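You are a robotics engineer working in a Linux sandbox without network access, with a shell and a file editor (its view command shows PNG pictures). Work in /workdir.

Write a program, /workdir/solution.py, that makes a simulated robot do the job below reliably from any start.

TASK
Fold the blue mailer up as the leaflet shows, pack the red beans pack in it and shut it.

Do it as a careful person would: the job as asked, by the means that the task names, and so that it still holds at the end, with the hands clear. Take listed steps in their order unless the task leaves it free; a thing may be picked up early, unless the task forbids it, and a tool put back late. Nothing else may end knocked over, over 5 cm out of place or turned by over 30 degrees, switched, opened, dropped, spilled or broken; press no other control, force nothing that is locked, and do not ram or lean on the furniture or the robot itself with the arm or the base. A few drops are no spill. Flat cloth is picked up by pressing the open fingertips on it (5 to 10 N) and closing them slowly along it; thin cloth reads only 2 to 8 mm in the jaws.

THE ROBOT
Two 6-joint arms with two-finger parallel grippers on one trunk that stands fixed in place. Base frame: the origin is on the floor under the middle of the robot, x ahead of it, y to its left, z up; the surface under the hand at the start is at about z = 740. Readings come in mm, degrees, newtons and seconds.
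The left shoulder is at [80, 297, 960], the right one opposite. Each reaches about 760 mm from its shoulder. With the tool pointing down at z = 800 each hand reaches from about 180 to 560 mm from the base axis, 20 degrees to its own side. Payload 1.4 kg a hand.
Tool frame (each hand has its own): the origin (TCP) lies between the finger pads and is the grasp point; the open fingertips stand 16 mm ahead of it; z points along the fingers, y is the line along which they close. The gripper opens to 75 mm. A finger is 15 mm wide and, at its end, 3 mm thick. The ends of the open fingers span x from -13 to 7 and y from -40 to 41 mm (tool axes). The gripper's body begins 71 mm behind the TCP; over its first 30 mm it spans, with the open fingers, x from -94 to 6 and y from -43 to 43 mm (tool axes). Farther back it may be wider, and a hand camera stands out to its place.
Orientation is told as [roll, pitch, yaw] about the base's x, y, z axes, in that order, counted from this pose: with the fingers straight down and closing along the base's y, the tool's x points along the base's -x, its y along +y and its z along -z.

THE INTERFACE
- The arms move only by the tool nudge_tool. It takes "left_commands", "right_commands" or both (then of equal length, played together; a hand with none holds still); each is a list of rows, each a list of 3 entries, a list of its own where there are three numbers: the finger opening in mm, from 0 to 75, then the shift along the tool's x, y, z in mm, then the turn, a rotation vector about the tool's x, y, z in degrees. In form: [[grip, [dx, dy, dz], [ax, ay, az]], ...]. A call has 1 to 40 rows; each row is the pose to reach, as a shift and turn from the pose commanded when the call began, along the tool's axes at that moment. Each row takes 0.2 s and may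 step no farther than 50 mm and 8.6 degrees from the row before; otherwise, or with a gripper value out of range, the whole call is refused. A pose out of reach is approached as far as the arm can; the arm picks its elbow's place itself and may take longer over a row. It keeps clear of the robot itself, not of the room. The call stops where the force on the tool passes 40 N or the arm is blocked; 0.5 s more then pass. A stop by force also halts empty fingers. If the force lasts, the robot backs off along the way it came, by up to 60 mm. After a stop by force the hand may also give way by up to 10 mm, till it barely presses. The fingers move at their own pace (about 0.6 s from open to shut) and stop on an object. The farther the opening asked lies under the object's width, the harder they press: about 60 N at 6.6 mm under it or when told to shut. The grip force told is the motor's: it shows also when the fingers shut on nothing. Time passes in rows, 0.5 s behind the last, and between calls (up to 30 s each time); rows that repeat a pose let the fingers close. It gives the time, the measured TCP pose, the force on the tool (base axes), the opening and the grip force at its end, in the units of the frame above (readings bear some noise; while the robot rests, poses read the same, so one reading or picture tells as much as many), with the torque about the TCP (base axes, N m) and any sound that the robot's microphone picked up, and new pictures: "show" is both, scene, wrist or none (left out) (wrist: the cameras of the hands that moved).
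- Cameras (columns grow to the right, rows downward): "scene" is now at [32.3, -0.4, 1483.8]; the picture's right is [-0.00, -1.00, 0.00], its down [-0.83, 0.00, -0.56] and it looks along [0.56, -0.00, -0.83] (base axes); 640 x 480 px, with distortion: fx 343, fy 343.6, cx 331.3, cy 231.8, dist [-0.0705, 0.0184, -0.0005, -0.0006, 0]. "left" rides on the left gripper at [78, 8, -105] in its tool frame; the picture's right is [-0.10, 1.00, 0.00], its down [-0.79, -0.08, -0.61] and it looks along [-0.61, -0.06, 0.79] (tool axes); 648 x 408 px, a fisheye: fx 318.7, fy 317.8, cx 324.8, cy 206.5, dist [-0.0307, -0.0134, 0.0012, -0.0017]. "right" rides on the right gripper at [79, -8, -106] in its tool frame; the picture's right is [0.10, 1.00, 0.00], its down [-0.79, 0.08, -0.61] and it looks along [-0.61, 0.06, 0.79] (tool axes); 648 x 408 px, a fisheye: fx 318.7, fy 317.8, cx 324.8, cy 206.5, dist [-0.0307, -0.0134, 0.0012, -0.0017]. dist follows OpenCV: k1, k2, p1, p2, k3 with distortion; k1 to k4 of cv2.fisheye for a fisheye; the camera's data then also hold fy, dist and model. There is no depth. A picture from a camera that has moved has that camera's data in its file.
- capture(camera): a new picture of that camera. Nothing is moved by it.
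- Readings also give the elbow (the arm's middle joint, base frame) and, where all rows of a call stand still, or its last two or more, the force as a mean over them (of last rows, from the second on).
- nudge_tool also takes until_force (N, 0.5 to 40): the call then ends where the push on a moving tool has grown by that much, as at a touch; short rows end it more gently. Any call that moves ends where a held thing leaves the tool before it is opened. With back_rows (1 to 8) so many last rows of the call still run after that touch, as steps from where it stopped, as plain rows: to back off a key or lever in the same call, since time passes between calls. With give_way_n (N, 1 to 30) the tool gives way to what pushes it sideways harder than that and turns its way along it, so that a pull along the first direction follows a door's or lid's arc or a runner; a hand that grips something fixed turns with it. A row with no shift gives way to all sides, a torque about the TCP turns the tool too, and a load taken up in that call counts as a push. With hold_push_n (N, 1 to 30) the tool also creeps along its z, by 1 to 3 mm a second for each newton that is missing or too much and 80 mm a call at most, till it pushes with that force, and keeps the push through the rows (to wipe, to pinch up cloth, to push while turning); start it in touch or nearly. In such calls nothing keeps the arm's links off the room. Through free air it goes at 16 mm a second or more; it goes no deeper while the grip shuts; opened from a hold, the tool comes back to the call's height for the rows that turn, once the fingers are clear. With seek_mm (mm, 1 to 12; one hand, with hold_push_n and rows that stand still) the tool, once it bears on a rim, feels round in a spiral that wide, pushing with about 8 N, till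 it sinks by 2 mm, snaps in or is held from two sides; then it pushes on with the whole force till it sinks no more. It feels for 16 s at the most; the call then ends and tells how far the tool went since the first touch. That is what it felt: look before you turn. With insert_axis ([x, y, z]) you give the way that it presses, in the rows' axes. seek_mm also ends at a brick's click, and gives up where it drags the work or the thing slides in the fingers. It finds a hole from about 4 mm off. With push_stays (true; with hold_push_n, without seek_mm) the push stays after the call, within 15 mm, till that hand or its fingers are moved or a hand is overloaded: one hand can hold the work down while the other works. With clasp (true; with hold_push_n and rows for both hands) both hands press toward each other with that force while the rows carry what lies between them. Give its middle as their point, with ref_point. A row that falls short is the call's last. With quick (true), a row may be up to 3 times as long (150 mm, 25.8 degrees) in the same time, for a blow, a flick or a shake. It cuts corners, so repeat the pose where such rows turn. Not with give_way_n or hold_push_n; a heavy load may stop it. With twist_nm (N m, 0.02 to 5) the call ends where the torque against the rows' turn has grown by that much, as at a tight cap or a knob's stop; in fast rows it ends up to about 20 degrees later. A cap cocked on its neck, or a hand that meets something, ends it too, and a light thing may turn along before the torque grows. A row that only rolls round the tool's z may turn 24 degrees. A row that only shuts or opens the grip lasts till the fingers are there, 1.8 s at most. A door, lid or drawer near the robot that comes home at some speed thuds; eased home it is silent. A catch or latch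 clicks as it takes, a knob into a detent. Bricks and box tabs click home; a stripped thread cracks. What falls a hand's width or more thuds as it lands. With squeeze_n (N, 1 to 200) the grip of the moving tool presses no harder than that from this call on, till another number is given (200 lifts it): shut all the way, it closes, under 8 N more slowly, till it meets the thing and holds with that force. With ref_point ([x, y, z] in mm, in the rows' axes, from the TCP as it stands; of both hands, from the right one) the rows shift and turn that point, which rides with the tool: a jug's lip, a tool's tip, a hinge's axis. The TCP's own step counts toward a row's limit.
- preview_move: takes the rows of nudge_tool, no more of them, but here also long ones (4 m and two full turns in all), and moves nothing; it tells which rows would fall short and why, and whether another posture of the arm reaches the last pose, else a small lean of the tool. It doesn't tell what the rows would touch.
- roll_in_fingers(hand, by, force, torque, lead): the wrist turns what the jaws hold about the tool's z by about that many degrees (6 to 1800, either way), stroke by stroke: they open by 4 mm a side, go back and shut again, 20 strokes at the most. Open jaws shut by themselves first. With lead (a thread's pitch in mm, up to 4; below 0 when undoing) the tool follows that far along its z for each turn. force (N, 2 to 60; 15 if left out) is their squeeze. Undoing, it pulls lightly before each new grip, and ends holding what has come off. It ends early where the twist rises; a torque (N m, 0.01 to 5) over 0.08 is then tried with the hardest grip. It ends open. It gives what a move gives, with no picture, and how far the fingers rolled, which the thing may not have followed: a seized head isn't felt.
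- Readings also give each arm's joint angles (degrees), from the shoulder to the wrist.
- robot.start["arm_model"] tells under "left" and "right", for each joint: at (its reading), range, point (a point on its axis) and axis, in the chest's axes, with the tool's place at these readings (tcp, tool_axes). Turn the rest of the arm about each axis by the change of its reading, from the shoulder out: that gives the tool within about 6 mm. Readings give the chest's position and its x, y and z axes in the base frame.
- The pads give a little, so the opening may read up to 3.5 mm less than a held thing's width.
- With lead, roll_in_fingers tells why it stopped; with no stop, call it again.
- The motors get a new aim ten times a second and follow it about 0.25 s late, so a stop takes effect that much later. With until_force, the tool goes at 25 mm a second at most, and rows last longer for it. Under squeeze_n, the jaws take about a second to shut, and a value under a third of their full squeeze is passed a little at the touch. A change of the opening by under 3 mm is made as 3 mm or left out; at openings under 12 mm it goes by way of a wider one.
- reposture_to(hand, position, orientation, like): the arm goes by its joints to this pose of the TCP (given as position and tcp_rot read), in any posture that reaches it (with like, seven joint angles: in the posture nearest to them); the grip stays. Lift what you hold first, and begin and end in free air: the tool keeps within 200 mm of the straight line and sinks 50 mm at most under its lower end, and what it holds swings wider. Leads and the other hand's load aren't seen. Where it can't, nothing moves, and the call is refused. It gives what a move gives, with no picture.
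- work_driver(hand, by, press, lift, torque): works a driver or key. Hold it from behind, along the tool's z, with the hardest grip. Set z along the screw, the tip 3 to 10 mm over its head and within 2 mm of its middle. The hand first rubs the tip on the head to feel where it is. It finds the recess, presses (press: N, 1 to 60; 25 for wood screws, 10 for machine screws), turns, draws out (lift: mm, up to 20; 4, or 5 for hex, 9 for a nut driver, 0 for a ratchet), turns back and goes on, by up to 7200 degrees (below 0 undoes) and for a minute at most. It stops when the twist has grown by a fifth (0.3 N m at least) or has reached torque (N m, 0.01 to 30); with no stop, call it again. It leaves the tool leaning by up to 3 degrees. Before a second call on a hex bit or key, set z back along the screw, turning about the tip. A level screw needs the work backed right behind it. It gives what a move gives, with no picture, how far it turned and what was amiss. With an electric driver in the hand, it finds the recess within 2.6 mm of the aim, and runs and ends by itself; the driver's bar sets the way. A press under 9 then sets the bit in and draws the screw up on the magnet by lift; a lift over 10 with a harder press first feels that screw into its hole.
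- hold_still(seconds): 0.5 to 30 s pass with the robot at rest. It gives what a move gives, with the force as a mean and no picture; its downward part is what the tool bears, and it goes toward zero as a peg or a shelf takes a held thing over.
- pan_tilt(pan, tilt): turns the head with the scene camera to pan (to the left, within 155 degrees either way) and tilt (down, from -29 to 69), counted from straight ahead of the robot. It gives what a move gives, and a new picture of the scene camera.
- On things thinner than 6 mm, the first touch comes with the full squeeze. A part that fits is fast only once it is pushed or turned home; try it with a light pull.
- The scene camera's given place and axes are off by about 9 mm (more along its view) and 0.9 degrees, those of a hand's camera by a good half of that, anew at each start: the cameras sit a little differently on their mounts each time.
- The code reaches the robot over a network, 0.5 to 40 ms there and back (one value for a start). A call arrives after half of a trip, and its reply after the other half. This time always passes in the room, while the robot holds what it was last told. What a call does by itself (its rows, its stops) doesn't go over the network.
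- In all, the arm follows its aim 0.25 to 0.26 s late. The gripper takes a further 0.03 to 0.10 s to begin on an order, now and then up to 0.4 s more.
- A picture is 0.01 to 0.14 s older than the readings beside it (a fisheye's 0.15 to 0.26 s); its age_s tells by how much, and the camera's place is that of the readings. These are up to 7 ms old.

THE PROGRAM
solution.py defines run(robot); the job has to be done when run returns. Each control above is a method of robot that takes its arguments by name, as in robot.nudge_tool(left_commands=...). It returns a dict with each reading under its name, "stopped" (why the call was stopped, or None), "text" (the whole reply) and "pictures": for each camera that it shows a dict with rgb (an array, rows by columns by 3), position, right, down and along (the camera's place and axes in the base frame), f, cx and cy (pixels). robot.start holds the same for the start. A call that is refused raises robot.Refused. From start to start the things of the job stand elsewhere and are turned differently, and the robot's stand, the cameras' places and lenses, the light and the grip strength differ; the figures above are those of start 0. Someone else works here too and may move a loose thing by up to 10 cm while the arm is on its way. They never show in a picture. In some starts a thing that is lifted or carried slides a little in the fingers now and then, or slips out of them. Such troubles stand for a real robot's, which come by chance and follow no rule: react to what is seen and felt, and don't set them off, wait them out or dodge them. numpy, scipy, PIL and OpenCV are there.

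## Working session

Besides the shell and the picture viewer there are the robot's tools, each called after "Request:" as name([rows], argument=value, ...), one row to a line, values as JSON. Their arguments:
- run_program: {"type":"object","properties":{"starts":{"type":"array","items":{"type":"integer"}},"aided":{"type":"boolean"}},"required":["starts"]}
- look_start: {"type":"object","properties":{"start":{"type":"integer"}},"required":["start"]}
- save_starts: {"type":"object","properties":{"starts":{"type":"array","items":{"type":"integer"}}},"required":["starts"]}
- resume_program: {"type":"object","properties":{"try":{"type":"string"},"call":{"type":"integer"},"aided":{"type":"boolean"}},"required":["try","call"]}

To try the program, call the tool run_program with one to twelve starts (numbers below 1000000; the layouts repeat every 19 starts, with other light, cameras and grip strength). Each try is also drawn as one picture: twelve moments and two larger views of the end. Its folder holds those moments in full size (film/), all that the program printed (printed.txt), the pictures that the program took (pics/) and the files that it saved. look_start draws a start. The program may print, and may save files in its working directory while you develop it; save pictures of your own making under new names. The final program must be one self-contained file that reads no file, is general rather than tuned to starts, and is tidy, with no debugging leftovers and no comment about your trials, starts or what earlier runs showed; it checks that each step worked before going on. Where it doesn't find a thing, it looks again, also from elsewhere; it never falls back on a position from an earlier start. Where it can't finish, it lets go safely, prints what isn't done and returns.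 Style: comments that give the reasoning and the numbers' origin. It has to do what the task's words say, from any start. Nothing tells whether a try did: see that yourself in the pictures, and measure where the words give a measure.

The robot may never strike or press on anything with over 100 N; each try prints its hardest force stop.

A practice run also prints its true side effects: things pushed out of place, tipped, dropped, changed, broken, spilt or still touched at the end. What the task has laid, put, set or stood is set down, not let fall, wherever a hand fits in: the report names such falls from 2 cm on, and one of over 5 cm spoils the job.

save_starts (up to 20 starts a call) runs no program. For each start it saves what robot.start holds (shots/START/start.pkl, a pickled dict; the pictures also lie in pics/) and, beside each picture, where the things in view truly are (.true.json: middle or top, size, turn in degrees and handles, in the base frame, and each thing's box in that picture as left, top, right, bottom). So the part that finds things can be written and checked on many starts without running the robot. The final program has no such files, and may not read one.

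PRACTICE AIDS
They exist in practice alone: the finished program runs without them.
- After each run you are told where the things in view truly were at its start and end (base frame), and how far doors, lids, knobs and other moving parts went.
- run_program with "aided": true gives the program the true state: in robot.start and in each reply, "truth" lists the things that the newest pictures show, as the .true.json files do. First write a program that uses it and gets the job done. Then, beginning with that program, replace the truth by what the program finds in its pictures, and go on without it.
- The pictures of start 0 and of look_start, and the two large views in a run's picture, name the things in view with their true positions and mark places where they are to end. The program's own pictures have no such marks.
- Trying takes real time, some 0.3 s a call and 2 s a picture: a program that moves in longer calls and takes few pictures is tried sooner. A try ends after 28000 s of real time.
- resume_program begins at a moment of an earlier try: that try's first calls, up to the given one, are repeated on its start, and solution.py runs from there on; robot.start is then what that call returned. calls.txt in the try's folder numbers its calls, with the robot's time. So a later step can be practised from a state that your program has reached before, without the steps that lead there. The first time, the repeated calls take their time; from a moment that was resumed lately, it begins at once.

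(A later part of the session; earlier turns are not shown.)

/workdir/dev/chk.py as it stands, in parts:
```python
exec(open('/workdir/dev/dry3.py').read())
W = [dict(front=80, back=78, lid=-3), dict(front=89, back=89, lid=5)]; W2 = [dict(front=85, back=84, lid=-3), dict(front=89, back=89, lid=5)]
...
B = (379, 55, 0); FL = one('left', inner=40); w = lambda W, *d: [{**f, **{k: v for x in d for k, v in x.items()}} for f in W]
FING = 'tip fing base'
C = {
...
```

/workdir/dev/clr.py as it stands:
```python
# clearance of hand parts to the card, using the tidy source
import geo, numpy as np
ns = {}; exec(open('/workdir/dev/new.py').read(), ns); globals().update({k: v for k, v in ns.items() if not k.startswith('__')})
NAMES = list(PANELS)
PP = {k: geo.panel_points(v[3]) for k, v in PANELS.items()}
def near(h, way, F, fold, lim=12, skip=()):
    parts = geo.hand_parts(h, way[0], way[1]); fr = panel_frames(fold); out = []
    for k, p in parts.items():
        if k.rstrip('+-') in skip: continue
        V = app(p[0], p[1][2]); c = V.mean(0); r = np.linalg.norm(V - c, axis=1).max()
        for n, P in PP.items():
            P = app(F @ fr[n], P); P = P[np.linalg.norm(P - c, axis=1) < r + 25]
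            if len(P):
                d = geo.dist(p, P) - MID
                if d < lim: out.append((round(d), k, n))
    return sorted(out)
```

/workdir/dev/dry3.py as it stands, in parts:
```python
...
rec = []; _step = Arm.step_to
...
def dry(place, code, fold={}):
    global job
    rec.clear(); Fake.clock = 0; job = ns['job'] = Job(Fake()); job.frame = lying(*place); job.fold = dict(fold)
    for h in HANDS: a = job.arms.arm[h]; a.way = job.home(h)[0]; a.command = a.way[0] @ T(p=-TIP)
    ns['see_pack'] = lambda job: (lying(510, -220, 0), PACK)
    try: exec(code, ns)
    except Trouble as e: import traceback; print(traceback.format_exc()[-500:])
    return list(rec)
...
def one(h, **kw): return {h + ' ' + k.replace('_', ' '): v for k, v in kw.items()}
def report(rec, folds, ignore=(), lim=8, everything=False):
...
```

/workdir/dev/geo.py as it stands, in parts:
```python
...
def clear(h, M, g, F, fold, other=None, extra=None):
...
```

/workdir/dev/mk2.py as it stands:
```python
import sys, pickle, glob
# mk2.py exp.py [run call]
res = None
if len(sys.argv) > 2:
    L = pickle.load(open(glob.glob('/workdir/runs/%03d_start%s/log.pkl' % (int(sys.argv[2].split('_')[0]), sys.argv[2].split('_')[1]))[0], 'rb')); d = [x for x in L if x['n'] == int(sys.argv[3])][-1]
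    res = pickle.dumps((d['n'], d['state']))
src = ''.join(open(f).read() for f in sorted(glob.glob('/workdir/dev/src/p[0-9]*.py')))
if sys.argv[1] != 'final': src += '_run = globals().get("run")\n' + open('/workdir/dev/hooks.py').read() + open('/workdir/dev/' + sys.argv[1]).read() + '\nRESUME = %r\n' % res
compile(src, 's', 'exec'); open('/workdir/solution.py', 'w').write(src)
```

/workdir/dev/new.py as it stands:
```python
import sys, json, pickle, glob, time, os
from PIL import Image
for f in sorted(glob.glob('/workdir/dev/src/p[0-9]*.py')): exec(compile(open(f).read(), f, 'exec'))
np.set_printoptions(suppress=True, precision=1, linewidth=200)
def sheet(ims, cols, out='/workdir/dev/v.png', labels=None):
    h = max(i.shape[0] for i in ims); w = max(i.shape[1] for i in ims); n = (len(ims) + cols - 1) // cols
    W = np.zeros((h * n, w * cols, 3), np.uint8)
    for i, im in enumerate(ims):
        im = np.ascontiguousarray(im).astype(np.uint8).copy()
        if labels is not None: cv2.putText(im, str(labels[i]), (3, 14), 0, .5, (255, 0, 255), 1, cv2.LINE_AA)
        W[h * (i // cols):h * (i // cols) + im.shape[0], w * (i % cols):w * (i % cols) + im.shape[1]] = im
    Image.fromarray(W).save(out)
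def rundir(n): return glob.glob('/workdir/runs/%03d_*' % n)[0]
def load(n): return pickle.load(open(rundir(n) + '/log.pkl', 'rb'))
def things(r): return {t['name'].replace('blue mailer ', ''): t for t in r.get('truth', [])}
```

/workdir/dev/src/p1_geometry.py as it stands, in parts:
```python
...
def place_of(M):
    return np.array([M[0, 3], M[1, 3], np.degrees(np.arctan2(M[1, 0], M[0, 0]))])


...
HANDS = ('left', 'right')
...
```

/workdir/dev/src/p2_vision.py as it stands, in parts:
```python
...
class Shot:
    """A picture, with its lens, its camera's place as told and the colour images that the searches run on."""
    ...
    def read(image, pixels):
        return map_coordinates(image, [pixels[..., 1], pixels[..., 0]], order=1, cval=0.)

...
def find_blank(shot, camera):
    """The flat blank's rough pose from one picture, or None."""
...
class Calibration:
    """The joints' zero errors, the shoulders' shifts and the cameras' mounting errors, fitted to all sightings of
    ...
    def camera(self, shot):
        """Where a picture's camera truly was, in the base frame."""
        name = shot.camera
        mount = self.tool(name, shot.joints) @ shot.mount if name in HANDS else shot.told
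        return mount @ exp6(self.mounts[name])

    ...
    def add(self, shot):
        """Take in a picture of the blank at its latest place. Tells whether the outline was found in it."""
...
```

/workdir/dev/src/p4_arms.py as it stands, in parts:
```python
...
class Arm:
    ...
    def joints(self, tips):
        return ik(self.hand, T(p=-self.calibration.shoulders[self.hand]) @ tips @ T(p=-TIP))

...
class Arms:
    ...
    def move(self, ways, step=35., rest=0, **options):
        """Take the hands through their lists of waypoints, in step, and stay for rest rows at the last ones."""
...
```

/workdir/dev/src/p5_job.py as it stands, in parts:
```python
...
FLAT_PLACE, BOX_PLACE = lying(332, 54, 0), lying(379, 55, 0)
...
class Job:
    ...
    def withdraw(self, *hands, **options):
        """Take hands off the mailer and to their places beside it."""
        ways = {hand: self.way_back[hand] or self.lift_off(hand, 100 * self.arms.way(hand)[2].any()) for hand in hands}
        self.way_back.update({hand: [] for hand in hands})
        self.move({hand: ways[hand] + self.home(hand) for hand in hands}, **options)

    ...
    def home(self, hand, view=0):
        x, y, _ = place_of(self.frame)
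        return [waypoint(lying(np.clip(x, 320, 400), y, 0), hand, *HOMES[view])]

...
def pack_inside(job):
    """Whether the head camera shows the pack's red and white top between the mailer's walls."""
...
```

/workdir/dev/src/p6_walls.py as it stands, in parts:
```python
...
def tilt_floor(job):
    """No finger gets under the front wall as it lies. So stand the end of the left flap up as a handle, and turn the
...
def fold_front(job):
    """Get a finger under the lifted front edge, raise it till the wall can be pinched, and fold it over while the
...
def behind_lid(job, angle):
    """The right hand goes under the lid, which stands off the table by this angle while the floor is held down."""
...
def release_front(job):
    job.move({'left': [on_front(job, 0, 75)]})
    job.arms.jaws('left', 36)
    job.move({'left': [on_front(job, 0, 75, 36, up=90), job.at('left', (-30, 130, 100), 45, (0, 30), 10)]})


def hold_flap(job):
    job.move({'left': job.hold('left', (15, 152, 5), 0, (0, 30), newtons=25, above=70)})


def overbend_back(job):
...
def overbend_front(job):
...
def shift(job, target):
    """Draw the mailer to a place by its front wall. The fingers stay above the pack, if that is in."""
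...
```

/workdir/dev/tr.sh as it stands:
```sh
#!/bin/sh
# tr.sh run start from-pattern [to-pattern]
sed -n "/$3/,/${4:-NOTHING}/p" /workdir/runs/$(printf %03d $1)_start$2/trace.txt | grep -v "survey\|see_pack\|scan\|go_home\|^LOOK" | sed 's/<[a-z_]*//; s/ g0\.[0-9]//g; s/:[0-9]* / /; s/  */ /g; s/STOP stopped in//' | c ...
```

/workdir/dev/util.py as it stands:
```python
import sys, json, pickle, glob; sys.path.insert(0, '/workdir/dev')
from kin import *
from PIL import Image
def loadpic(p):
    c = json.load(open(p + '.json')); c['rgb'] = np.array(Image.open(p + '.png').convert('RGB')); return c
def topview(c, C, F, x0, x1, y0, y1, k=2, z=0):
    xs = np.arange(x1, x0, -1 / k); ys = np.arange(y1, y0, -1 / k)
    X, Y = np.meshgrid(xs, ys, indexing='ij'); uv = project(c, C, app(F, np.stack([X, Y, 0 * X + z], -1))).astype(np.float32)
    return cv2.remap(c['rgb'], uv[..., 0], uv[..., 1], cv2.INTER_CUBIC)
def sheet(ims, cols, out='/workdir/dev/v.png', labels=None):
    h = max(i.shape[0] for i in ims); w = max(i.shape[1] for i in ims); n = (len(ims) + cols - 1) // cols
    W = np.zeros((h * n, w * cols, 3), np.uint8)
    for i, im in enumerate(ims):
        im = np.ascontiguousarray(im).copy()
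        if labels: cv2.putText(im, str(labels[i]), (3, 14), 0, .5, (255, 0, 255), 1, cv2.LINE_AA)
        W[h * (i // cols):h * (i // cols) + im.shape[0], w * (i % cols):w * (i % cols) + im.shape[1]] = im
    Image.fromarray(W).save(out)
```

```bash
cd /workdir/dev && export OMP_NUM_THREADS=1 && cat > t7.py <<'E'
exec(open('/workdir/dev/new.py').read())
for st in sys.argv[1:]:
    L=pickle.load(open('/workdir/runs/079_start%s/log.pkl'%st,'rb')); c=Calibration(); t=time.time(); out=''
    for d in L:
        if 'prepare' not in d['tag']: break
        if not d['pictures'] or 'pack' in d['tag']: continue
        for k,p in d['pictures'].items():
            s=Shot(k,{**p,'rgb':cv2.imdecode(p['rgb'],1)},d)
            if k=='scene': c.places.append(place_of(find_blank(s,c.camera(s))))
            out+=k[0]+'+-'[not c.add(s)]+' '
        last=d
    old=[d for d in L if 'prepare' not in d['tag']][0]['state']
    print(st,out,'%.0fs'%(time.time()-t),c.places[-1],old['places'][-1],[c.joints[h]-old['joints'][h] for h in HANDS],[c.shoulders[h]-old['shoulders'][h] for h in HANDS])
    for d in L:
        if 'scene' in d['pictures'] and d['tag'].split('<')[-1] in ('lean','pack'):
            class A: 
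                def capture(self,k): p=d['pictures'][k]; return Shot(k,{**p,'rgb':cv2.imdecode(p['rgb'],1)},d)
            class J: arms=A(); calibration=c; frame=d['state']['job']['frame']
            print(d['n'],d['tag'].split('<')[-1],pack_inside(J))
E
python3 t7.py 9 14 & python3 t7.py 3 7; wait; sed -n 1,60p dry3.py
```

```text
3 s+ r+ l+ r+ l+ r+ l+ r+ l+ s+ s+ s+ r+ l+ r+ l+ r+ l+ r+ l+ s+  9s [337.3  60.4  -0. ] [337.3  60.5  -0. ] [array([-0.,  0., -0., -0., -0.,  0.]), array([ 0.,  0.,  0., -0., -0.,  0.])] [array([-0.1,  0. , -0. ]), array([-0., -0., -0.])]
7 s+ r+ l+ r+ l+ r+ l+ r+ l+ s+ s+ s+ r+ l+ r+ l+ r+ l+ r+ l+ s+  9s [337.   61.4   1.1] [337.   61.4   1.1] [array([ 0., -0., -0.,  0., -0.,  0.]), array([ 0., -0.,  0., -0., -0.,  0.])] [array([ 0. ,  0. , -0.1]), array([ 0., -0., -0.])]
9 s+ r+ l+ r+ l+ r+ l+ r+ l+ s+ s+ s+ r+ l+ r+ l+ r+ l+ r+ l+ s+  10s [331.7  55.9  -0.4] [331.7  55.9  -0.4] [array([-0., -0.,  0., -0., -0.,  0.]), array([ 0., -0.,  0., -0., -0., -0.])] [array([-0., -0., -0.]), array([ 0., -0., -0.])]
189 lean False
191 pack False
200 pack True
14 s+ r+ l+ r+ l+ r+ l+ r+ l+ s+ s+ s+ r+ l+ r+ l+ r+ l+ r+ l+ s+  9s [336.6  61.3   2.2] [336.6  61.3   2.2] [array([-0., -0., -0.,  0., -0., -0.]), array([-0., -0.,  0., -0., -0., -0.])] [array([-0. , -0. , -0.1]), array([ 0. , -0. , -0.1])]
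180 lean False
182 pack False
191 pack True
# dry run with card clearance.  import: exec(open('dry3.py').read()); rec = dry((x,y,yaw), code, fold)
exec(open('/workdir/dev/clr.py').read())
from caps import iksep, fr as capfr, alld, LINK, CAPS
class Fake:
    clock = 0; Refused = KeyError
    start = pickle.load(open('/workdir/shots/18/start.pkl', 'rb'))
def _call(self, name, **kw):
    Fake.clock += .5 + kw.get('seconds', 0) + .2 * len(kw.get('left_commands', kw.get('right_commands', []))); self.clicks += 1
    self.reading = {**self.reading, 'text': '', 'stopped': None, 'pictures': {}}; return self.reading
Arms.call = _call; Arms.lag = lambda s, h: np.zeros(3); Arms.opening = lambda s, h: 2.3 if s.way(h)[1] == 0 else s.way(h)[1]; Arms.tips = lambda s, h: s.way(h)[0]
rec = []; _step = Arm.step_to
def _rstep(self, way):
    c = _step(self, way); self.now = (c, way[1]); f = sys._getframe(1)
    while f.f_code.co_name in ('move', '<listcomp>', '<dictcomp>', 'jaws', 'pinch', 'settle'): f = f.f_back
    o = job.arms.arm[OTHER[self.hand]]; rec.append(('%s:%d' % (f.f_code.co_name, f.f_lineno), self.hand, way, c, getattr(o, 'now', (o.command, 75)), self.room(way), job.frame)); return c
Arm.step_to = _rstep
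def dry(place, code, fold={}):
    global job
    rec.clear(); Fake.clock = 0; job = ns['job'] = Job(Fake()); job.frame = lying(*place); job.fold = dict(fold)
    for h in HANDS: a = job.arms.arm[h]; a.way = job.home(h)[0]; a.command = a.way[0] @ T(p=-TIP)
    ns['see_pack'] = lambda job: (lying(510, -220, 0), PACK)
    try: exec(code, ns)
    except Trouble as e: import traceback; print(traceback.format_exc()[-500:])
    return list(rec)
def beam_gap(h, c, g):
    S = np.vstack([geo.surf(p) for p in geo.hand_parts(h, c @ T(p=TIP), g).values()])
    return min(np.max([S[:, 0] - 150, 787 - S[:, 2], S[:, 2] - 850], 0).min(), np.maximum(np.hypot(S[:, 0] - 60, S[:, 1] - 300 * SIDE[h]) - 58, S[:, 2] - 1010).min())
def both(**kw): return {h + ' ' + k.replace('_', ' '): v for h in HANDS for k, v in kw.items()}
def one(h, **kw): return {h + ' ' + k.replace('_', ' '): v for k, v in kw.items()}
def report(rec, folds, ignore=(), lim=8, everything=False):
    groups = {}
    for r in rec: groups.setdefault((r[0], r[1]), []).append(r)
    for (name, h), rs in groups.items():
        sep = [iksep(r[3], r[2][1], *r[4])[0] if h == 'left' else iksep(*r[4], r[3], r[2][1])[0] for r in rs]
        beam = [beam_gap(h, r[3], r[2][1]) for r in rs]; J = [r[5] for r in rs]
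        tab = [min(app(p[0], p[1][2])[:, 2].min() for k, p in geo.hand_parts(h, r[2][0], r[2][1]).items() if k[:3] != 'tip') - 740 for r in rs]
        worst = {}
        for i, r in enumerate(rs):
            for fold in folds:
                for d, k, n in near(h, r[2], r[6], fold, lim):
                    k = k.rstrip('+-')
                    if not any(k in parts.split() and any(p in n for p in panels.split(',')) for parts, panels in ignore) and d < worst.get((k, n), (99,))[0]: worst[k, n] = (d, i)
        bad = ' '.join('%s%.0f@%d' % (t, min(a), np.argmin(a)) for t, a, l in (('J', J, 5), ('other', sep, 22), ('beam', beam, 22), ('table', tab, 5)) if min(a) < l or everything)
        bad += ''.join(' %s/%s %d@%d' % (*k, *v) for k, v in sorted(worst.items(), key=lambda x: x[1])[:6])
        if bad: print(name, h[0], 'n%d' % len(rs), bad)
```

```bash
cd /workdir/dev && export OMP_NUM_THREADS=1 && sed -i 's/job.fold = dict(fold)/job.fold.update(fold)/' dry3.py && cat > chkw.py <<'E'
exec(open('/workdir/dev/dry3.py').read())
F=(332,54,0); FL=one('left',inner=40); FING='tip fing base'; ns['rec']=rec
print('walls'); report(dry(F,'tilt_floor(job); fold_front(job); rec.clear(); behind_lid(job,22); release_front(job); job.withdraw("left"); hold_flap(job)'),[dict(front=70,back=22,**FL)],[(FING,'front,left outer,left top')],5)
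for b in (22,40,60):
    print(b); report(dry(F,'hold_flap(job); job.withdraw("right"); behind_lid(job,%d)'%b),[dict(front=70,back=b,**FL)],[(FING,'left outer,left top')],5)
print('over'); report(dry(F,'hold_flap(job); job.withdraw("right"); behind_lid(job,22); rec.clear(); overbend_back(job); overbend_front(job); job.withdraw(*HANDS)',dict(back=22)),[],[],5)
print('front only'); report(dry(F,'hold_flap(job); job.withdraw("right"); overbend_front(job); job.withdraw(*HANDS)',dict(back=88)),[dict(front=70,back=88,**FL)],[(FING,'left outer,left top,front')],5)
print('homes'); report(dry((379,55,0),'[job.move({h:job.home(h,v) for h in HANDS}) for v in (0,1,2,0)]'),[dict(front=88,back=88)],[],15,True)
for p in ((280,55,0),(479,55,0),(379,155,20),(379,-45,-20)):
    print(p); report(dry(p,'[job.move({h:job.home(h,v) for h in HANDS}) for v in (0,1,2,0)]; shift(job,BOX_PLACE)',dict(front=88)),[],[],15)
E
python3 chkw.py; python3 chk.py earsL earsR open
```

```text
walls
behind_lid:157 r n20  fing/tuck -4@19 tip/tuck -4@19 fing/lid 0@18
22
behind_lid:157 r n20  fing/tuck -4@19 tip/tuck -4@19 fing/lid 0@18
40
behind_lid:157 r n19  fing/tuck -5@18 tip/tuck -5@18
60
behind_lid:157 r n19  fing/tuck -5@18 tip/tuck -5@18
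over
front only
homes
<module>:1 l n15 J20@10 other186@0 beam116@2 table170@0
<module>:1 r n15 J39@10 other184@14 beam93@4 table170@0
(280, 55, 0)
(479, 55, 0)
(379, 155, 20)
Traceback (most recent call last):
  File "<string>", line 22, in dry
  File "<string>", line 1, in <module>
  File "/workdir/dev/src/p4_arms.py", line 124, in move
    raise Trouble(f"the {hand} hand can't reach")
Trouble: the left hand can't reach

(379, -45, -20)
-- earsL
press_down:52 r n15  plate/front 4@9
fold_back_ear:43 l n46  plate/left inner -1@20 plate/left front ear 3@34
fold_back_ear:47 l n8  plate/left front ear -1@2 cam/left inner 3@0
fold_front_ear:52 l n19  base/front 1@18 fing/front 2@18
withdraw:59 r n17  plate/front 4@0
-- earsR
press_down:52 l n15  plate/front 4@9
fold_back_ear:43 r n46  plate/right front ear 3@34
fold_back_ear:47 r n8  plate/right front ear -1@2
fold_front_ear:52 r n19  base/front 1@18 fing/front 2@18
withdraw:59 l n17  plate/front 4@0
-- open
```

```bash
cd /workdir/dev && export OMP_NUM_THREADS=1 && sed -i 's/lying(np.clip(x, 320, 400), y, 0)/lying(np.clip(x, 320, 400), np.clip(y, 0, 110), 0)/' src/p5_job.py && sed -i '3,7d' chkw.py && sed -i 's/(379,155,20),(379,-45,-20)/(379,155,20),(379,155,-20),(379,-45,-20),(379,-45,20),(300,120,20),(300,120,-20)/' chkw.py && python3 chkw.py; python3 mk2.py x0.py
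```

```text
homes
<module>:1 l n15 J20@10 other186@0 beam116@2 table170@0
<module>:1 r n15 J39@10 other184@14 beam93@4 table170@0
(280, 55, 0)
(479, 55, 0)
(379, 155, 20)
(379, 155, -20)
(379, -45, -20)
(379, -45, 20)
shift:195 l n9 other17@6
(300, 120, 20)
shift:195 l n8 beam1@7
shift:196 l n1 beam1@0
(300, 120, -20)
```

Request:
run_program(starts=[3,7,8,11], aided=true)

```text
start 3: the program ran to its end; ended at 729 s after 266 calls; force stops 1, the hardest at 40 N; side effects: none; picture: runs/080_start3/film.png
truly, at the start (base frame, mm): blue mailer middle [418.0, 151.0, 741.0], turned -91.0 degrees; red beans pack middle [624.0, -118.0, 758.0], turned -4.0 degrees; blue mailer inside top [422.0, 151.0, 743.0], turned -91.0 degrees; toothpick cup middle [402.0, -421.0, 774.0], turned -90.0 degrees; blue mailer left front ear middle [336.0, 270.0, 741.0], turned to -0.0 degrees (shut 90.0, open 0.0); blue mailer left outer wall middle [420.0, 281.0, 741.0], turned to -0.0 degrees (shut 90.0, open 0.0); blue mailer left wall top middle [420.0, 316.0, 741.0], turned to 0.0 degrees (shut 90.0, open 0.0); carrying knob middle [382.0, -341.0, 755.0], turned -90.0 degrees; blue mailer left inner wall middle [420.0, 350.0, 741.0], turned to 0.0 degrees (shut 90.0, open 0.0); cayenne shaker middle [472.0, -351.0, 774.0], turned -90.0 degrees; blue mailer front wall middle [333.0, 152.0, 741.0], turned to 0.0 degrees (shut 90.0, open 0.0); salt shaker middle [532.0, -421.0, 774.0], turned -90.0 degrees; blue mailer left back ear middle [504.0, 268.0, 741.0], turned to 0.0 degrees (shut 90.0, open 0.0); blue mailer back wall middle [504.0, 150.0, 741.0], turned to -0.0 degrees (shut 90.0, open 0.0); blue mailer left lid wing middle [589.0, 259.0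, 741.0], turned to 0.0 degrees (shut 90.0, open 0.0); blue mailer right front ear middle [333.0, 33.0, 741.0], turned to -0.0 degrees (shut 90.0, open 0.0)
truly, at the end (base frame, mm): blue mailer left wall top middle [378.0, 150.0, 805.0], turned to 79.0 degrees (shut 90.0, open 0.0); blue mailer right wall top middle [376.0, -40.0, 805.0], turned to 78.9 degrees (shut 90.0, open 0.0); blue mailer left outer wall middle [378.0, 154.0, 773.0], turned to 89.7 degrees (shut 90.0, open 0.0); blue mailer right outer wall middle [376.0, -43.0, 773.0], turned to 89.7 degrees (shut 90.0, open 0.0); blue mailer left inner wall middle [378.0, 147.0, 775.0], turned to 100.3 degrees (shut 90.0, open 0.0); blue mailer left lid wing middle [379.0, 139.0, 779.0], turned to 98.1 degrees (shut 90.0, open 0.0); blue mailer right inner wall middle [376.0, -36.0, 775.0], turned to 100.3 degrees (shut 90.0, open 0.0); blue mailer lid middle [377.0, 55.0, 802.0], turned to 91.5 degrees (shut 90.0, open 0.0); blue mailer front wall middle [323.0, 56.0, 773.0], turned to 89.3 degrees (shut 90.0, open 0.0); blue mailer tuck flap middle [326.0, 56.0, 772.0], turned to 88.1 degrees (shut 90.0, open 0.0); blue mailer back wall middle [430.0, 55.0, 773.0], turned to 91.0 degrees (shut 90.0, open 0.0); carrying knob middle [382.0, -341.0, 755.0], turned -90.0 degrees; cayenne shaker middle [472.0, -351.0, 774.0], turned -90.0 degrees; toothpick cup middle [402.0, -421.0, 774.0], turned -90.0 degrees
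truly, parts that move: blue mailer left front ear turns from 90 (shut) to 0 (open) degrees: -0 at the start, -13.2 to 151.4 on the way, 89.5 at the end; blue mailer left outer wall turns from 90 (shut) to 0 (open) degrees: -0 at the start, -0.1 to 90.4 on the way, 89.7 at the end; blue mailer left wall top turns from 90 (shut) to 0 (open) degrees: 0 at the start, 0 to 80.6 on the way, 79 at the end; blue mailer left inner wall turns from 90 (shut) to 0 (open) degrees: 0 at the start, 0 to 154.2 on the way, 100.3 at the end; blue mailer front wall turns from 90 (shut) to 0 (open) degrees: 0 at the start, 0 to 142.7 on the way, 89.3 at the end; blue mailer left back ear turns from 90 (shut) to 0 (open) degrees: 0 at the start, -26.1 to 159.4 on the way, 89.5 at the end; blue mailer back wall turns from 90 (shut) to 0 (open) degrees: -0 at the start, -0 to 147.2 on the way, 91 at the end; blue mailer left lid wing turns from 90 (shut) to 0 (open) degrees: 0 at the start, -0.5 to 167.9 on the way, 98.1 at the end
Mishap: stopped in row 12 (left hand): the force on the tool passed its limit at 40 N (the readings are from after the stop); the commanded pose is now the measured one
The mailer is folded, packed and shut.
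real 1125

start 7: the program ran to its end; ended at 712 s after 257 calls; force stops 0; side effects: none; picture: runs/080_start7/film.png
truly, at the start (base frame, mm): blue mailer middle [409.0, 271.0, 741.0], turned -75.0 degrees; red beans pack middle [489.0, -102.0, 758.0], turned 51.0 degrees; blue mailer inside top [413.0, 272.0, 743.0], turned -75.0 degrees; toothpick cup middle [452.0, -371.0, 774.0], turned -90.0 degrees; blue mailer left front ear middle [298.0, 364.0, 741.0], turned to -0.0 degrees (shut 90.0, open 0.0); carrying knob middle [432.0, -291.0, 755.0], turned -90.0 degrees; blue mailer front wall middle [327.0, 249.0, 741.0], turned to 0.0 degrees (shut 90.0, open 0.0); blue mailer left outer wall middle [376.0, 396.0, 741.0], turned to -0.0 degrees (shut 90.0, open 0.0); blue mailer left wall top middle [367.0, 430.0, 741.0], turned to 0.0 degrees (shut 90.0, open 0.0); blue mailer left inner wall middle [358.0, 463.0, 741.0], turned to 0.0 degrees (shut 90.0, open 0.0); cayenne shaker middle [522.0, -301.0, 774.0], turned -90.0 degrees; blue mailer left back ear middle [460.0, 407.0, 741.0], turned to 0.0 degrees (shut 90.0, open 0.0); blue mailer right front ear middle [359.0, 134.0, 741.0], turned to -0.0 degrees (shut 90.0, open 0.0); blue mailer back wall middle [492.0, 293.0, 741.0], turned to -0.0 degrees (shut 90.0, open 0.0); salt shaker middle [582.0, -371.0, 774.0], turned -90.0 degrees; blue mailer right outer wall middle [443.0, 145.0, 741.0], turned to -0.0 degrees (shut 90.0, open 0.0)
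truly, at the end (base frame, mm): blue mailer left wall top middle [369.0, 144.0, 805.0], turned to 78.9 degrees (shut 90.0, open 0.0); blue mailer right wall top middle [368.0, -46.0, 805.0], turned to 79.2 degrees (shut 90.0, open 0.0); blue mailer left outer wall middle [369.0, 147.0, 773.0], turned to 89.7 degrees (shut 90.0, open 0.0); blue mailer right outer wall middle [368.0, -50.0, 773.0], turned to 89.7 degrees (shut 90.0, open 0.0); blue mailer left inner wall middle [369.0, 140.0, 775.0], turned to 100.3 degrees (shut 90.0, open 0.0); blue mailer left lid wing middle [370.0, 135.0, 779.0], turned to 92.5 degrees (shut 90.0, open 0.0); blue mailer right inner wall middle [368.0, -43.0, 775.0], turned to 100.1 degrees (shut 90.0, open 0.0); blue mailer lid middle [369.0, 49.0, 802.0], turned to 91.5 degrees (shut 90.0, open 0.0); carrying knob middle [432.0, -291.0, 755.0], turned -90.0 degrees; blue mailer front wall middle [314.0, 49.0, 773.0], turned to 89.3 degrees (shut 90.0, open 0.0); blue mailer tuck flap middle [317.0, 49.0, 772.0], turned to 88.1 degrees (shut 90.0, open 0.0); blue mailer back wall middle [422.0, 49.0, 773.0], turned to 91.0 degrees (shut 90.0, open 0.0); cayenne shaker middle [522.0, -301.0, 774.0], turned -90.0 degrees; toothpick cup middle [452.0, -371.0, 774.0], turned -90.0 degrees; salt shaker middle [582.0, -371.0, 774.0], turned -90.0 degrees
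truly, parts that move: blue mailer left front ear turns from 90 (shut) to 0 (open) degrees: -0 at the start, -9.7 to 150 on the way, 89.5 at the end; blue mailer front wall turns from 90 (shut) to 0 (open) degrees: 0 at the start, 0 to 141.1 on the way, 89.3 at the end; blue mailer left outer wall turns from 90 (shut) to 0 (open) degrees: -0 at the start, -0.1 to 90.4 on the way, 89.7 at the end; blue mailer left wall top turns from 90 (shut) to 0 (open) degrees: 0 at the start, 0 to 80.6 on the way, 78.9 at the end; blue mailer left inner wall turns from 90 (shut) to 0 (open) degrees: 0 at the start, 0 to 154.2 on the way, 100.3 at the end; blue mailer left back ear turns from 90 (shut) to 0 (open) degrees: 0 at the start, -18.7 to 161.9 on the way, 89.5 at the end; blue mailer right front ear turns from 90 (shut) to 0 (open) degrees: -0 at the start, -9.7 to 147.1 on the way, 89.5 at the end; blue mailer back wall turns from 90 (shut) to 0 (open) degrees: -0 at the start, -0 to 144.5 on the way, 91 at the end
The mailer is folded, packed and shut.
real 1080

start 8: the program ran to its end; ended at 591 s after 217 calls; force stops 0; side effects: none; picture: runs/080_start8/film.png
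truly, at the start (base frame, mm): blue mailer middle [355.0, 300.0, 741.0], turned -72.0 degrees; red beans pack middle [558.0, -67.0, 758.0], turned -8.0 degrees; blue mailer inside top [358.0, 302.0, 743.0], turned -72.0 degrees; toothpick cup middle [352.0, -371.0, 774.0], turned -90.0 degrees; carrying knob middle [332.0, -291.0, 755.0], turned -90.0 degrees; cayenne shaker middle [422.0, -301.0, 774.0], turned -90.0 degrees; salt shaker middle [482.0, -371.0, 774.0], turned -90.0 degrees; blue mailer front wall middle [273.0, 274.0, 741.0], turned to 0.0 degrees (shut 90.0, open 0.0); blue mailer left front ear middle [238.0, 388.0, 741.0], turned to -0.0 degrees (shut 90.0, open 0.0); blue mailer left outer wall middle [315.0, 424.0, 741.0], turned to -0.0 degrees (shut 90.0, open 0.0); blue mailer left wall top middle [304.0, 457.0, 741.0], turned to 0.0 degrees (shut 90.0, open 0.0); blue mailer right front ear middle [311.0, 162.0, 741.0], turned to -0.0 degrees (shut 90.0, open 0.0); blue mailer left inner wall middle [294.0, 490.0, 741.0], turned to 0.0 degrees (shut 90.0, open 0.0); blue mailer left back ear middle [398.0, 439.0, 741.0], turned to 0.0 degrees (shut 90.0, open 0.0); blue mailer back wall middle [436.0, 327.0, 741.0], turned to -0.0 degrees (shut 90.0, open 0.0); blue mailer right outer wall middle [394.0, 177.0, 741.0], turned to -0.0 degrees (shut 90.0, open 0.0)
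truly, at the end (base frame, mm): blue mailer middle [316.0, 38.0, 741.0], turned -83.0 degrees; red beans pack middle [502.0, -222.0, 758.0], turned 0.0 degrees; blue mailer inside top [320.0, 39.0, 743.0], turned -83.0 degrees; blue mailer left lid wing middle [372.0, 156.0, 856.0], turned to 0.0 degrees (shut 90.0, open 0.0); blue mailer right lid wing middle [399.0, -63.0, 856.0], turned to 0.0 degrees (shut 90.0, open 0.0); blue mailer left inner wall middle [302.0, 147.0, 807.0], turned to 88.6 degrees (shut 90.0, open 0.0); blue mailer left wall top middle [299.0, 176.0, 794.0], turned to 22.5 degrees (shut 90.0, open 0.0); blue mailer tuck flap middle [397.0, 48.0, 935.0], turned to -0.2 degrees (shut 90.0, open 0.0); blue mailer right front ear middle [293.0, -65.0, 774.0], turned to 77.7 degrees (shut 90.0, open 0.0); blue mailer left outer wall middle [301.0, 155.0, 766.0], turned to 51.5 degrees (shut 90.0, open 0.0); blue mailer left front ear middle [270.0, 129.0, 775.0], turned to 87.4 degrees (shut 90.0, open 0.0); blue mailer left back ear middle [338.0, 138.0, 775.0], turned to 87.3 degrees (shut 90.0, open 0.0); blue mailer right inner wall middle [340.0, -159.0, 748.0], turned to 10.6 degrees (shut 90.0, open 0.0); blue mailer right back ear middle [363.0, -59.0, 774.0], turned to 72.5 degrees (shut 90.0, open 0.0); blue mailer lid middle [385.0, 47.0, 856.0], turned to -0.4 degrees (shut 90.0, open 0.0); blue mailer right wall top middle [336.0, -126.0, 742.0], turned to 0.5 degrees (shut 90.0, open 0.0)
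truly, parts that move: blue mailer front wall turns from 90 (shut) to 0 (open) degrees: 0 at the start, 0 to 143.6 on the way, 83.4 at the end; blue mailer left front ear turns from 90 (shut) to 0 (open) degrees: -0 at the start, -15.3 to 156.1 on the way, 87.4 at the end; blue mailer left outer wall turns from 90 (shut) to 0 (open) degrees: -0 at the start, -0.1 to 90.4 on the way, 51.5 at the end; blue mailer left wall top turns from 90 (shut) to 0 (open) degrees: 0 at the start, 0 to 43.5 on the way, 22.5 at the end; blue mailer right front ear turns from 90 (shut) to 0 (open) degrees: -0 at the start, -15.9 to 147.7 on the way, 77.7 at the end; blue mailer left inner wall turns from 90 (shut) to 0 (open) degrees: 0 at the start, 0 to 154.2 on the way, 88.6 at the end; blue mailer left back ear turns from 90 (shut) to 0 (open) degrees: 0 at the start, -28.2 to 159.4 on the way, 87.3 at the end; blue mailer back wall turns from 90 (shut) to 0 (open) degrees: -0 at the start, -0 to 148.4 on the way, 82.3 at the end
Mishap: a row fell short
Mishap: a row fell short
Mishap: a row fell short
Mishap: a row fell short
Stopped because it failed to lock the left side. Not done: folding the mailer up, packing the beans, shutting the mailer
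real 888

start 11: the program ran to its end; ended at 714 s after 258 calls; force stops 0; side effects: none; picture: runs/080_start11/film.png
truly, at the start (base frame, mm): blue mailer middle [293.0, 136.0, 741.0], turned -80.0 degrees; red beans pack middle [453.0, -151.0, 758.0], turned -135.0 degrees; blue mailer inside top [297.0, 136.0, 743.0], turned -80.0 degrees; toothpick cup middle [352.0, -471.0, 774.0], turned -90.0 degrees; cayenne shaker middle [422.0, -401.0, 774.0], turned -90.0 degrees; carrying knob middle [332.0, -391.0, 755.0], turned -90.0 degrees; salt shaker middle [482.0, -471.0, 774.0], turned -90.0 degrees; blue mailer back wall middle [377.0, 151.0, 741.0], turned to -0.0 degrees (shut 90.0, open 0.0); blue mailer left outer wall middle [270.0, 264.0, 741.0], turned to -0.0 degrees (shut 90.0, open 0.0); blue mailer front wall middle [209.0, 121.0, 741.0], turned to -0.0 degrees (shut 90.0, open 0.0); blue mailer left back ear middle [355.0, 267.0, 741.0], turned to 0.0 degrees (shut 90.0, open 0.0); blue mailer left front ear middle [189.0, 238.0, 741.0], turned to -0.0 degrees (shut 90.0, open 0.0); blue mailer left wall top middle [264.0, 298.0, 741.0], turned to 0.0 degrees (shut 90.0, open 0.0); blue mailer left inner wall middle [258.0, 332.0, 741.0], turned to 0.0 degrees (shut 90.0, open 0.0); blue mailer right outer wall middle [316.0, 8.0, 741.0], turned to -0.0 degrees (shut 90.0, open 0.0); blue mailer lid middle [460.0, 165.0, 741.0], turned to -0.0 degrees (shut 90.0, open 0.0)
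truly, at the end (base frame, mm): blue mailer right wall top middle [372.0, -42.0, 805.0], turned to 78.7 degrees (shut 90.0, open 0.0); blue mailer left wall top middle [375.0, 148.0, 805.0], turned to 78.6 degrees (shut 90.0, open 0.0); blue mailer right outer wall middle [372.0, -46.0, 773.0], turned to 89.7 degrees (shut 90.0, open 0.0); blue mailer left outer wall middle [375.0, 151.0, 773.0], turned to 89.7 degrees (shut 90.0, open 0.0); blue mailer right inner wall middle [372.0, -38.0, 775.0], turned to 100.5 degrees (shut 90.0, open 0.0); blue mailer right lid wing middle [373.0, -32.0, 779.0], turned to 94.3 degrees (shut 90.0, open 0.0); blue mailer left inner wall middle [375.0, 144.0, 775.0], turned to 100.6 degrees (shut 90.0, open 0.0); blue mailer left lid wing middle [376.0, 138.0, 779.0], turned to 94.1 degrees (shut 90.0, open 0.0); blue mailer lid middle [374.0, 53.0, 802.0], turned to 91.4 degrees (shut 90.0, open 0.0); blue mailer front wall middle [319.0, 54.0, 773.0], turned to 89.3 degrees (shut 90.0, open 0.0); blue mailer tuck flap middle [322.0, 54.0, 772.0], turned to 88.2 degrees (shut 90.0, open 0.0); blue mailer back wall middle [427.0, 52.0, 773.0], turned to 91.1 degrees (shut 90.0, open 0.0); carrying knob middle [332.0, -391.0, 755.0], turned -90.0 degrees; cayenne shaker middle [422.0, -401.0, 774.0], turned -90.0 degrees; toothpick cup middle [352.0, -471.0, 774.0], turned -90.0 degrees; salt shaker middle [482.0, -471.0, 774.0], turned -90.0 degrees
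truly, parts that move: blue mailer back wall turns from 90 (shut) to 0 (open) degrees: -0 at the start, -0 to 147.1 on the way, 91.1 at the end; blue mailer left outer wall turns from 90 (shut) to 0 (open) degrees: -0 at the start, -0.1 to 90.4 on the way, 89.7 at the end; blue mailer front wall turns from 90 (shut) to 0 (open) degrees: -0 at the start, -0 to 143.8 on the way, 89.3 at the end; blue mailer left back ear turns from 90 (shut) to 0 (open) degrees: 0 at the start, -25.9 to 156.8 on the way, 89.5 at the end; blue mailer left front ear turns from 90 (shut) to 0 (open) degrees: -0 at the start, -16.3 to 153.1 on the way, 89.5 at the end; blue mailer left wall top turns from 90 (shut) to 0 (open) degrees: 0 at the start, 0 to 80.3 on the way, 78.6 at the end; blue mailer left inner wall turns from 90 (shut) to 0 (open) degrees: 0 at the start, 0 to 154.2 on the way, 100.6 at the end; blue mailer right outer wall turns from 90 (shut) to 0 (open) degrees: -0 at the start, -0 to 90.5 on the way, 89.7 at the end
The mailer is folded, packed and shut.
real 1122
```

```bash
cd /workdir/dev && for s in 3 8; do echo "#### $s"; grep -h "^LOOK\|^==\|^MISHAP\|STOP.*force\|short by" /workdir/runs/080_start$s/trace.txt | sed 's/  */ /g' | cut -c1-210; done
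```

```text
#### 3
LOOK [337.5 59. -0.3] off [ 1.5 0.2 -0. ] doubt 0.03 
== curl the right flap
LOOK [337.6 59.4 -0.3] off [ 1.5 0.6 -0. ] doubt 0.03 ri=10
== curl the left flap
LOOK [337.6 58.9 -0.3] off [ 1.5 0.1 -0. ] doubt 0.04 li=11
== raise the front and back walls
LOOK [337.2 60.9 0.3] off [ 1.2 1.1 -0.4] doubt 0.09 front=67 back=24 li=44
LOOK [340.8 59.7 1.4] off [ 1.8 -0.1 -0.4] doubt 0.08 front=86 back=87 lid=7 lbe=-10 rbe=-9
== fold the left ears in
LOOK [379.8 56.3 -0.2] off [ 1.7 -0. 0. ] doubt 0.10 back=83
LOOK [379.8 55.1 -0.4] off [ 1.7 -1.2 -0.1] doubt 0.07 front=82 back=78 lfe=87 lbe=91
== fold the right ears in
LOOK [379.7 57. -0.3] off [ 1.6 0.7 -0. ] doubt 0.05 rfe=86 rbe=93
== bend the left flap to a hook
LOOK [380.2 55.3 -0.5] off [ 2.1 -1. -0.3] doubt 0.04 front=87 back=88 lt=0(true 11) li=99(true 87)
== set the walls upright
== lock the left side
LOOK [377.2 57.2 -1.2] off [ 1.2 -0. 0. ] doubt 0.04 lo=90 lt=79
== bend the right flap to a hook
150 432 press_down:916<hold_floor l(-18 59 6) e(-4 4 1) F(0 -0 1) g0.0 | M(376 59 741)-2 t0 back=88 STOP stopped in row 12 (left hand): the force on the tool passed its limit at 40 N (the reading
MISHAP stopped in row 12 (left hand): the force on the tool passed its limit at 40 N (the readings are from after the stop); the commanded pose is now the measured one
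LOOK [377.6 58.3 -1.4] off [ 2.5 0. -0.1] doubt 0.05 
LOOK [377.9 58.8 -1.5] off [ 2.8 0.6 -0.2] doubt 0.04 rt=11 ri=89
== set the walls upright
== lock the right side
LOOK [374.6 56.3 -1. ] off [ 1.5 1. -0.8] doubt 0.04 rfe=90 ro=90 rt=79 ri=100
== bend the lid back
LOOK [374.8 55.8 -1.5] off [ 1.7 0.6 -0.2] doubt 0.05 lid=-11
== put the pack in
LOOK [374.9 54.8 -1.4] off [ 1.8 -0.5 -0.1] doubt 0.05 
== fold the left wing
LOOK [371.7 55.3 -0.3] off [ 0.7 0.1 -0. ] doubt 0.04 lid=-4 lw=100
== fold the right wing
LOOK [371.4 54.9 -0.6] off [ 1.4 -0.3 -0.3] doubt 0.04 rw=95
== fold the tuck flap
LOOK [372.4 54.3 -0.8] off [ 2.3 -0.9 -0.5] doubt 0.04 tuck=54
== shut the lid
LOOK [378.3 53.7 -0.2] off [ 2.2 -0.6 0.1] doubt 0.06 lid=84(true 92) tuck=91
#### 8
LOOK [338.2 59. 2.3] off [ 1.4 -0.5 -0. ] doubt 0.03 
== curl the right flap
LOOK [338.3 59.6 2.2] off [ 1.6 0.1 -0. ] doubt 0.04 ri=10
== curl the left flap
LOOK [338.2 59. 2.3] off [ 1.5 -0.5 0. ] doubt 0.04 li=9
== raise the front and back walls
LOOK [336.3 60.8 2.9] off [ 1.5 0.3 -0.4] doubt 0.14 front=67 back=24 li=42
LOOK [339.8 60.1 3.8] off [ 2. -0.5 -0.5] doubt 0.08 front=86 back=87 lbe=-11 rbe=-10
== fold the left ears in
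LOOK [375.3 55.7 -0.4] off [2.6 0.1 0.3] doubt 0.08 
LOOK [375.5 54.8 -0.5] off [ 2.7 -0.9 0.2] doubt 0.06 front=81 back=78 lfe=91 lbe=91
== fold the right ears in
LOOK [375.7 56.6 -0.1] off [ 1.9 0.9 -0.4] doubt 0.05 rfe=86 rbe=93
== bend the left flap to a hook
LOOK [376. 55.4 -0.2] off [ 2.3 -0.3 -0.5] doubt 0.05 front=87 back=88 lt=0(true 11) li=98(true 87)
== set the walls upright
== lock the left side
MISHAP a row fell short
LOOK [319.9 39.9 7.3] off [ 3. -0.9 0. ] doubt 0.07 back=83 lfe=97(true 88) lbe=97(true 87) lo=52 lt=0(true 17) li=108(true 88) rbe=77
LOOK [319. 41. 7.3] off [ 2.2 0.4 -0. ] doubt 0.14 front=92(true 86) lfe=106(true 88) lbe=99(true 87) lt=0(true 17) li=106(true 88) rbe=97(true 75)
LOOK [376.1 52.9 -0.6] off [ 2.3 -0.7 0.1] doubt 0.11 front=87 lfe=104(true 88) lbe=100(true 87) lt=0(true 17) li=107(true 88) rbe=96(true 75)
MISHAP a row fell short
LOOK [319. 45.6 4.8] off [ 3.1 -1.1 -0.5] doubt 0.07 lfe=106(true 87) lbe=101(true 87) lt=0(true 20) li=110(true 88) rbe=97(true 73)
LOOK [318.1 46.6 4.8] off [ 2.3 -0. -0.4] doubt 0.07 lfe=107(true 87) lbe=101(true 87) lt=0(true 20) li=110(true 88) rbe=97(true 73)
LOOK [374.2 52.1 -0.6] off [ 2.4 -0.6 0.1] doubt 0.18 lfe=105(true 87) lbe=100(true 87) lt=0(true 20) li=110(true 88) rbe=96(true 73)
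MISHAP a row fell short
LOOK [317.9 39.8 5.8] off [ 2. -0.8 -0.5] doubt 0.07 lfe=108(true 87) lbe=83(true 87) lt=0(true 21) li=111(true 89) rbe=98(true 72)
LOOK [316.3 40.7 5.8] off [ 0.5 0.3 -0.5] doubt 0.07 lfe=85 lbe=101(true 87) lt=0(true 21) li=110(true 89) rbe=98(true 72)
LOOK [373.9 51.1 -0.5] off [ 2.1 -0.6 0.2] doubt 0.20 lfe=83(true 87) lbe=100(true 87) lt=0(true 21) li=110(true 88) rbe=96(true 72)
MISHAP a row fell short
LOOK [317.9 37.9 7.2] off [ 2. -0.7 -0. ] doubt 0.07 lbe=90 lt=0(true 22) li=112(true 89) rbe=99(true 72)
LOOK [317.1 38.9 7.2] off [ 1.3 0.4 -0.1] doubt 0.07 lfe=82(true 87) lt=0(true 22) li=111(true 89) rbe=98(true 72)
MISHAP it failed to lock the left side
```

```bash
cd /workdir/dev && W=230 ./tr.sh 80 8 "== lock the left" "MISHAP"; echo; W=230 ./tr.sh 80 3 "== lock the left" "MISHAP"; python3 - <<'E'
import pickle
L=pickle.load(open('/workdir/runs/080_start8/log.pkl','rb'))
import re
for d in L:
    if 'lock_flap' in d['tag']: print(d['n'], d['tag'][:20], d['left_joint angles'] if 'left_joint angles' in d else [k for k in d if 'joint' in k], d['stopped'])
    if d['n']>135: break
E
grep -n "short\|fell" /workdir/runs/080_start8/calls.txt | head -3 | cut -c1-600
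```

```text
== lock the left side
135 409 press_down r(-24 62 -2) e(-10 7 -7) F(-1 -0 25) | 
136 413 stand_flap l(-34 157 26) e(-3 -0 -2) F(0 -0 1) g50.0 | 
137 418 stand_flap l(-36 128 52) e(-5 1 -3) F(2 5 0) g65.3 | lo=29 
138 419 stand_flap l(-31 156 26) e(0 0 -0) F(-3 -1 1) g50.0 | li=81 lo=10 
139 422 stand_flap l(-17 69 70) e(-1 1 0) F(-3 3 1) g70.4 | lo=88 
140 424 lock_flap l(17 79 64) e(-3 2 -4) F(-1 2 2) g52.7 | 
141 426 lock_flap l(21 85 27) e(1 -1 1) F(-1 2 4) g27.9 | li=137 lo=90 lt=18 
142 427 lock_flap l(21 90 26) e(1 -1 4) F(-4 3 6) g19.0 | li=130 lt=36 
143 429 withdraw r(-17 57 5) e(8 -133 -150) F(-1 2 4) | lt=38 right hand out of reach, approached as far as the arm can: row 8 (row 8: the arm would mee
MISHAP a row fell short

== lock the left side
125 382 press_down r(-24 65 -3) e(-10 10 -8) F(-2 3 27) | 
126 386 stand_flap l(-33 157 26) e(-1 -0 -1) F(0 1 1) g50.2 | 
127 390 stand_flap l(-37 128 53) e(-5 0 -3) F(2 5 1) g65.7 | M(379 56 741)-1 t0 back=86 lo=29 
128 392 stand_flap l(-30 156 27) e(1 0 1) F(-2 -1 1) g50.2 | li=85 lo=10 
129 395 stand_flap l(-16 72 69) e(-0 3 -1) F(-4 4 -0) g72.9 | lo=83 
130 397 lock_flap l(18 81 65) e(-2 4 -3) F(-1 3 3) g53.5 | lfe=89 lo=85 
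131 400 lock_flap l(21 85 27) e(1 -1 1) F(-1 3 3) g27.4 | li=136 lo=90 lt=20 
132 401 lock_flap l(21 90 26) e(1 -1 4) F(-3 2 5) g18.2 | li=129 lt=38 
133 402 withdraw r(-17 60 5) e(6 -131 -150) F(-1 1 4) | M(380 56 741)-1 t0 lt=40  row 4 (left hand): the held thing left the tool; the commanded pose is now the 
134 406 withdraw l(22 90 25) e(2 -1 3) F(-3 1 3) g17.8 r(-24 191 154) e(-1 1 -1) F(-3 1 -1) g74.9 | 
135 406 lock_flap l(23 92 25) e(3 -3 4) F(-0 -1 4) g17.8 | li=127 
136 408 jaws l(22 93 24) e(2 -2 3) F(-1 0 2) g10.6 | M(379 54 741)-1 t0 li=122 lt=55 
137 410 lock_flap l(24 94 17) e(4 -1 4) F(-2 1 8) g10.2 | M(379 56 741)-1 t0 lt=58 
138 411 lock_flap l(24 94 16) e(4 -0 3) F(-1 -0 3) g9.9 | M(379 56 742)-1 t0 li=120  row 4 (left hand): the held thing left the tool; the commanded pose is now the 
139 412 lock_flap l(24 94 15) e(4 -0 2) F(-1 0 10) g9.9 r(-24 192 153) e(-1 1 -2) F(-2 1 -0) g74.9 | M(379 56 741)-1 t0 lt=59 
140 413 lock_flap l(23 95 14) e(3 0 1) F(-1 -1 12) g9.6 | M(379 56 742)-1 t0 
141 414 lock_flap l(23 95 14) e(3 0 1) F(-1 -1 14) g9.2 | lt=61 
142 416 lock_flap l(23 95 12) e(3 1 -1) F(-2 0 18) g9.6 | M(379 56 742)-2 t0 li=108 lt=72 
143 417 lock_flap l(22 96 11) e(2 1 -2) F(-3 -2 22) g9.6 | M(379 56 743)-2 t1 front=87 li=100 lt=81 heard: click, click
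144 419 lock_flap l(20 97 16) e(-0 2 -1) F(1 -0 -2) g9.6 | M(375 58 743)-1 t1 
145 420 jaws l(20 96 15) e(-0 1 -2) F(1 -0 -2) g25.7 | M(376 58 741)-1 t0 
146 422 lock_flap l(-22 159 120) e(-2 -1 -0) F(-1 -1 -3) g29.7 | M(377 58 741)-2 t0 lid=5 
147 425 withdraw l(-27 190 155) e(0 1 -0) F(0 0 -2) g74.6 r(-22 191 155) e(1 1 -0) F(-3 1 0) g74.9 | 
148 429 resync repo | 
149 430 resync repo | 
== bend the right flap to a hook
150 432 press_down l(-18 59 6) e(-4 4 1) F(0 -0 1) | M(376 59 741)-2 t0 back=88  row 12 (left hand): the force on the tool passed its limit at 40 N (the reading
MISHAP stopped in row 12 (left hand) the force on the tool passed its limit at 40 N (the readings are from after the stop); the commanded pose is now the measured one
```

```bash
cd /workdir/dev && grep -h "^143 " /workdir/runs/080_start8/trace.txt; grep -h "short by" /workdir/runs/080_start8/trace.txt | cut -c1-400 | head; grep -n "" /workdir/runs/080_start8/calls.txt | sed -n 141,146p | cut -c1-300;  W=230 ./tr.sh 80 8 "^143 " "^15[0-9] "; cat caps.py | head -70
```

```text
143 429 withdraw:923<lock_flap  r(-17 57 5) e(8 -133 -150) F(-1 2 4) g0.0 | lt=38  right hand out of reach, approached as far as the arm can: row 8 (row 8: the arm would mee
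141:141 426.2 s nudge_tool
142:142 427.1 s nudge_tool
143:143 429.2 s nudge_tool
144:144 430.3 s nudge_tool
145:145 431.7 s nudge_tool
146:146 435.4 s nudge_tool
143 429 withdraw r(-17 57 5) e(8 -133 -150) F(-1 2 4) | lt=38 right hand out of reach, approached as far as the arm can: row 8 (row 8: the arm would mee
MISHAP a row fell short
144 430 jaws l(21 90 23) e(1 -0 -2) F(-1 1 2) g38.8 | lt=26 
145 432 let_go l(-48 92 94) e(-3 3 -6) F(3 -0 -2) g38.8 r(-33 90 92) e(-1 0 -7) F(3 -2 0) g75.1 | M(315 65 765)9 t9 back=83 lbe=88 lfe=88 li=104 lo=81 lt=19 rbe=75 rfe=82 
146 435 withdraw l(-27 190 150) e(-1 0 -5) F(-1 -0 -1) g74.5 r(-23 189 150) e(1 -1 -5) F(-2 2 -3) g75.1 | M(317 40 741)7 t0 li=88 lo=51 lt=17 
147 440 look l(-1 194 151) e(-0 2 -4) F(2 -0 0) g74.5 r(-48 185 148) e(1 0 -7) F(4 -2 1) g75.1 | 
148 443 resync repo | 
149 444 resync repo | 
150 446 shift l(-53 23 42) e(-0 3 -2) F(0 2 2) g32.6 | front=83 
from util import *
def fr(h,M,g):
    q=ik(h,M)
    if np.isnan(q[0]): return None
    L=links(h,q); t=L[6]
    m=np.diag([1.,-SIDE[h],1,1])
    return np.array([L[1]@m,L[2]@m,L[3]@m,L[4]@m,t@m,t@T(p=(0,g/2,0)),t@T(p=(0,-g/2,0))@np.diag([1.,-1,1,1])])
def segd(a,b,c,d):
    u,v,w=b-a,d-c,a-c; A=(u*u).sum(-1)+1e-9; Bb=(u*v).sum(-1); C=(v*v).sum(-1)+1e-9; Dd=(u*w).sum(-1); E=(v*w).sum(-1)
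    s=np.clip((Bb*E-C*Dd)/(A*C-Bb*Bb+1e-9),0,1); t=np.clip((Bb*s+E)/C,0,1); s=np.clip((Bb*t-Dd)/A,0,1)
    return np.linalg.norm(w+s[...,None]*u-t[...,None]*v,axis=-1)
def ends(X,link,P): return np.einsum('...ij,...j->...i',X[...,:3,:3],P[...,:3])+X[...,:3,3], np.einsum('...ij,...j->...i',X[...,:3,:3],P[...,3:6])+X[...,:3,3]
def expand(link): return np.array([(i,l) for i,k in enumerate(link) for l in ((5,6) if k==5 else (k,))])
def alld(S,link,P):
    e=expand(link); Q=P[e[:,0]]; a,b=ends(S[:,0][:,e[:,1]],0,Q); c,d=ends(S[:,1][:,e[:,1]],0,Q)
    return segd(a[:,:,None],b[:,:,None],c[:,None],d[:,None])-Q[:,6][:,None]-Q[:,6][None],e
LINK,CAPS=pickle.load(open('/workdir/dev/caps.pkl','rb')); NAMES=['upper','elbow','fore','l4','l4b','l4c','l5','motor','plW','plC','pl+','pl-','cam','stalk','finC','finW']
def iksep(ML,gL,MR,gR):
    a,b=fr('left',ML,gL),fr('right',MR,gR)
    if a is None or b is None: return -99,'',''
    d,e=alld(np.array([[a,b]]),LINK,CAPS); i,j=np.unravel_index(d[0].argmin(),d[0].shape); return round(d[0].min()),NAMES[e[i,0]],NAMES[e[j,0]]
```

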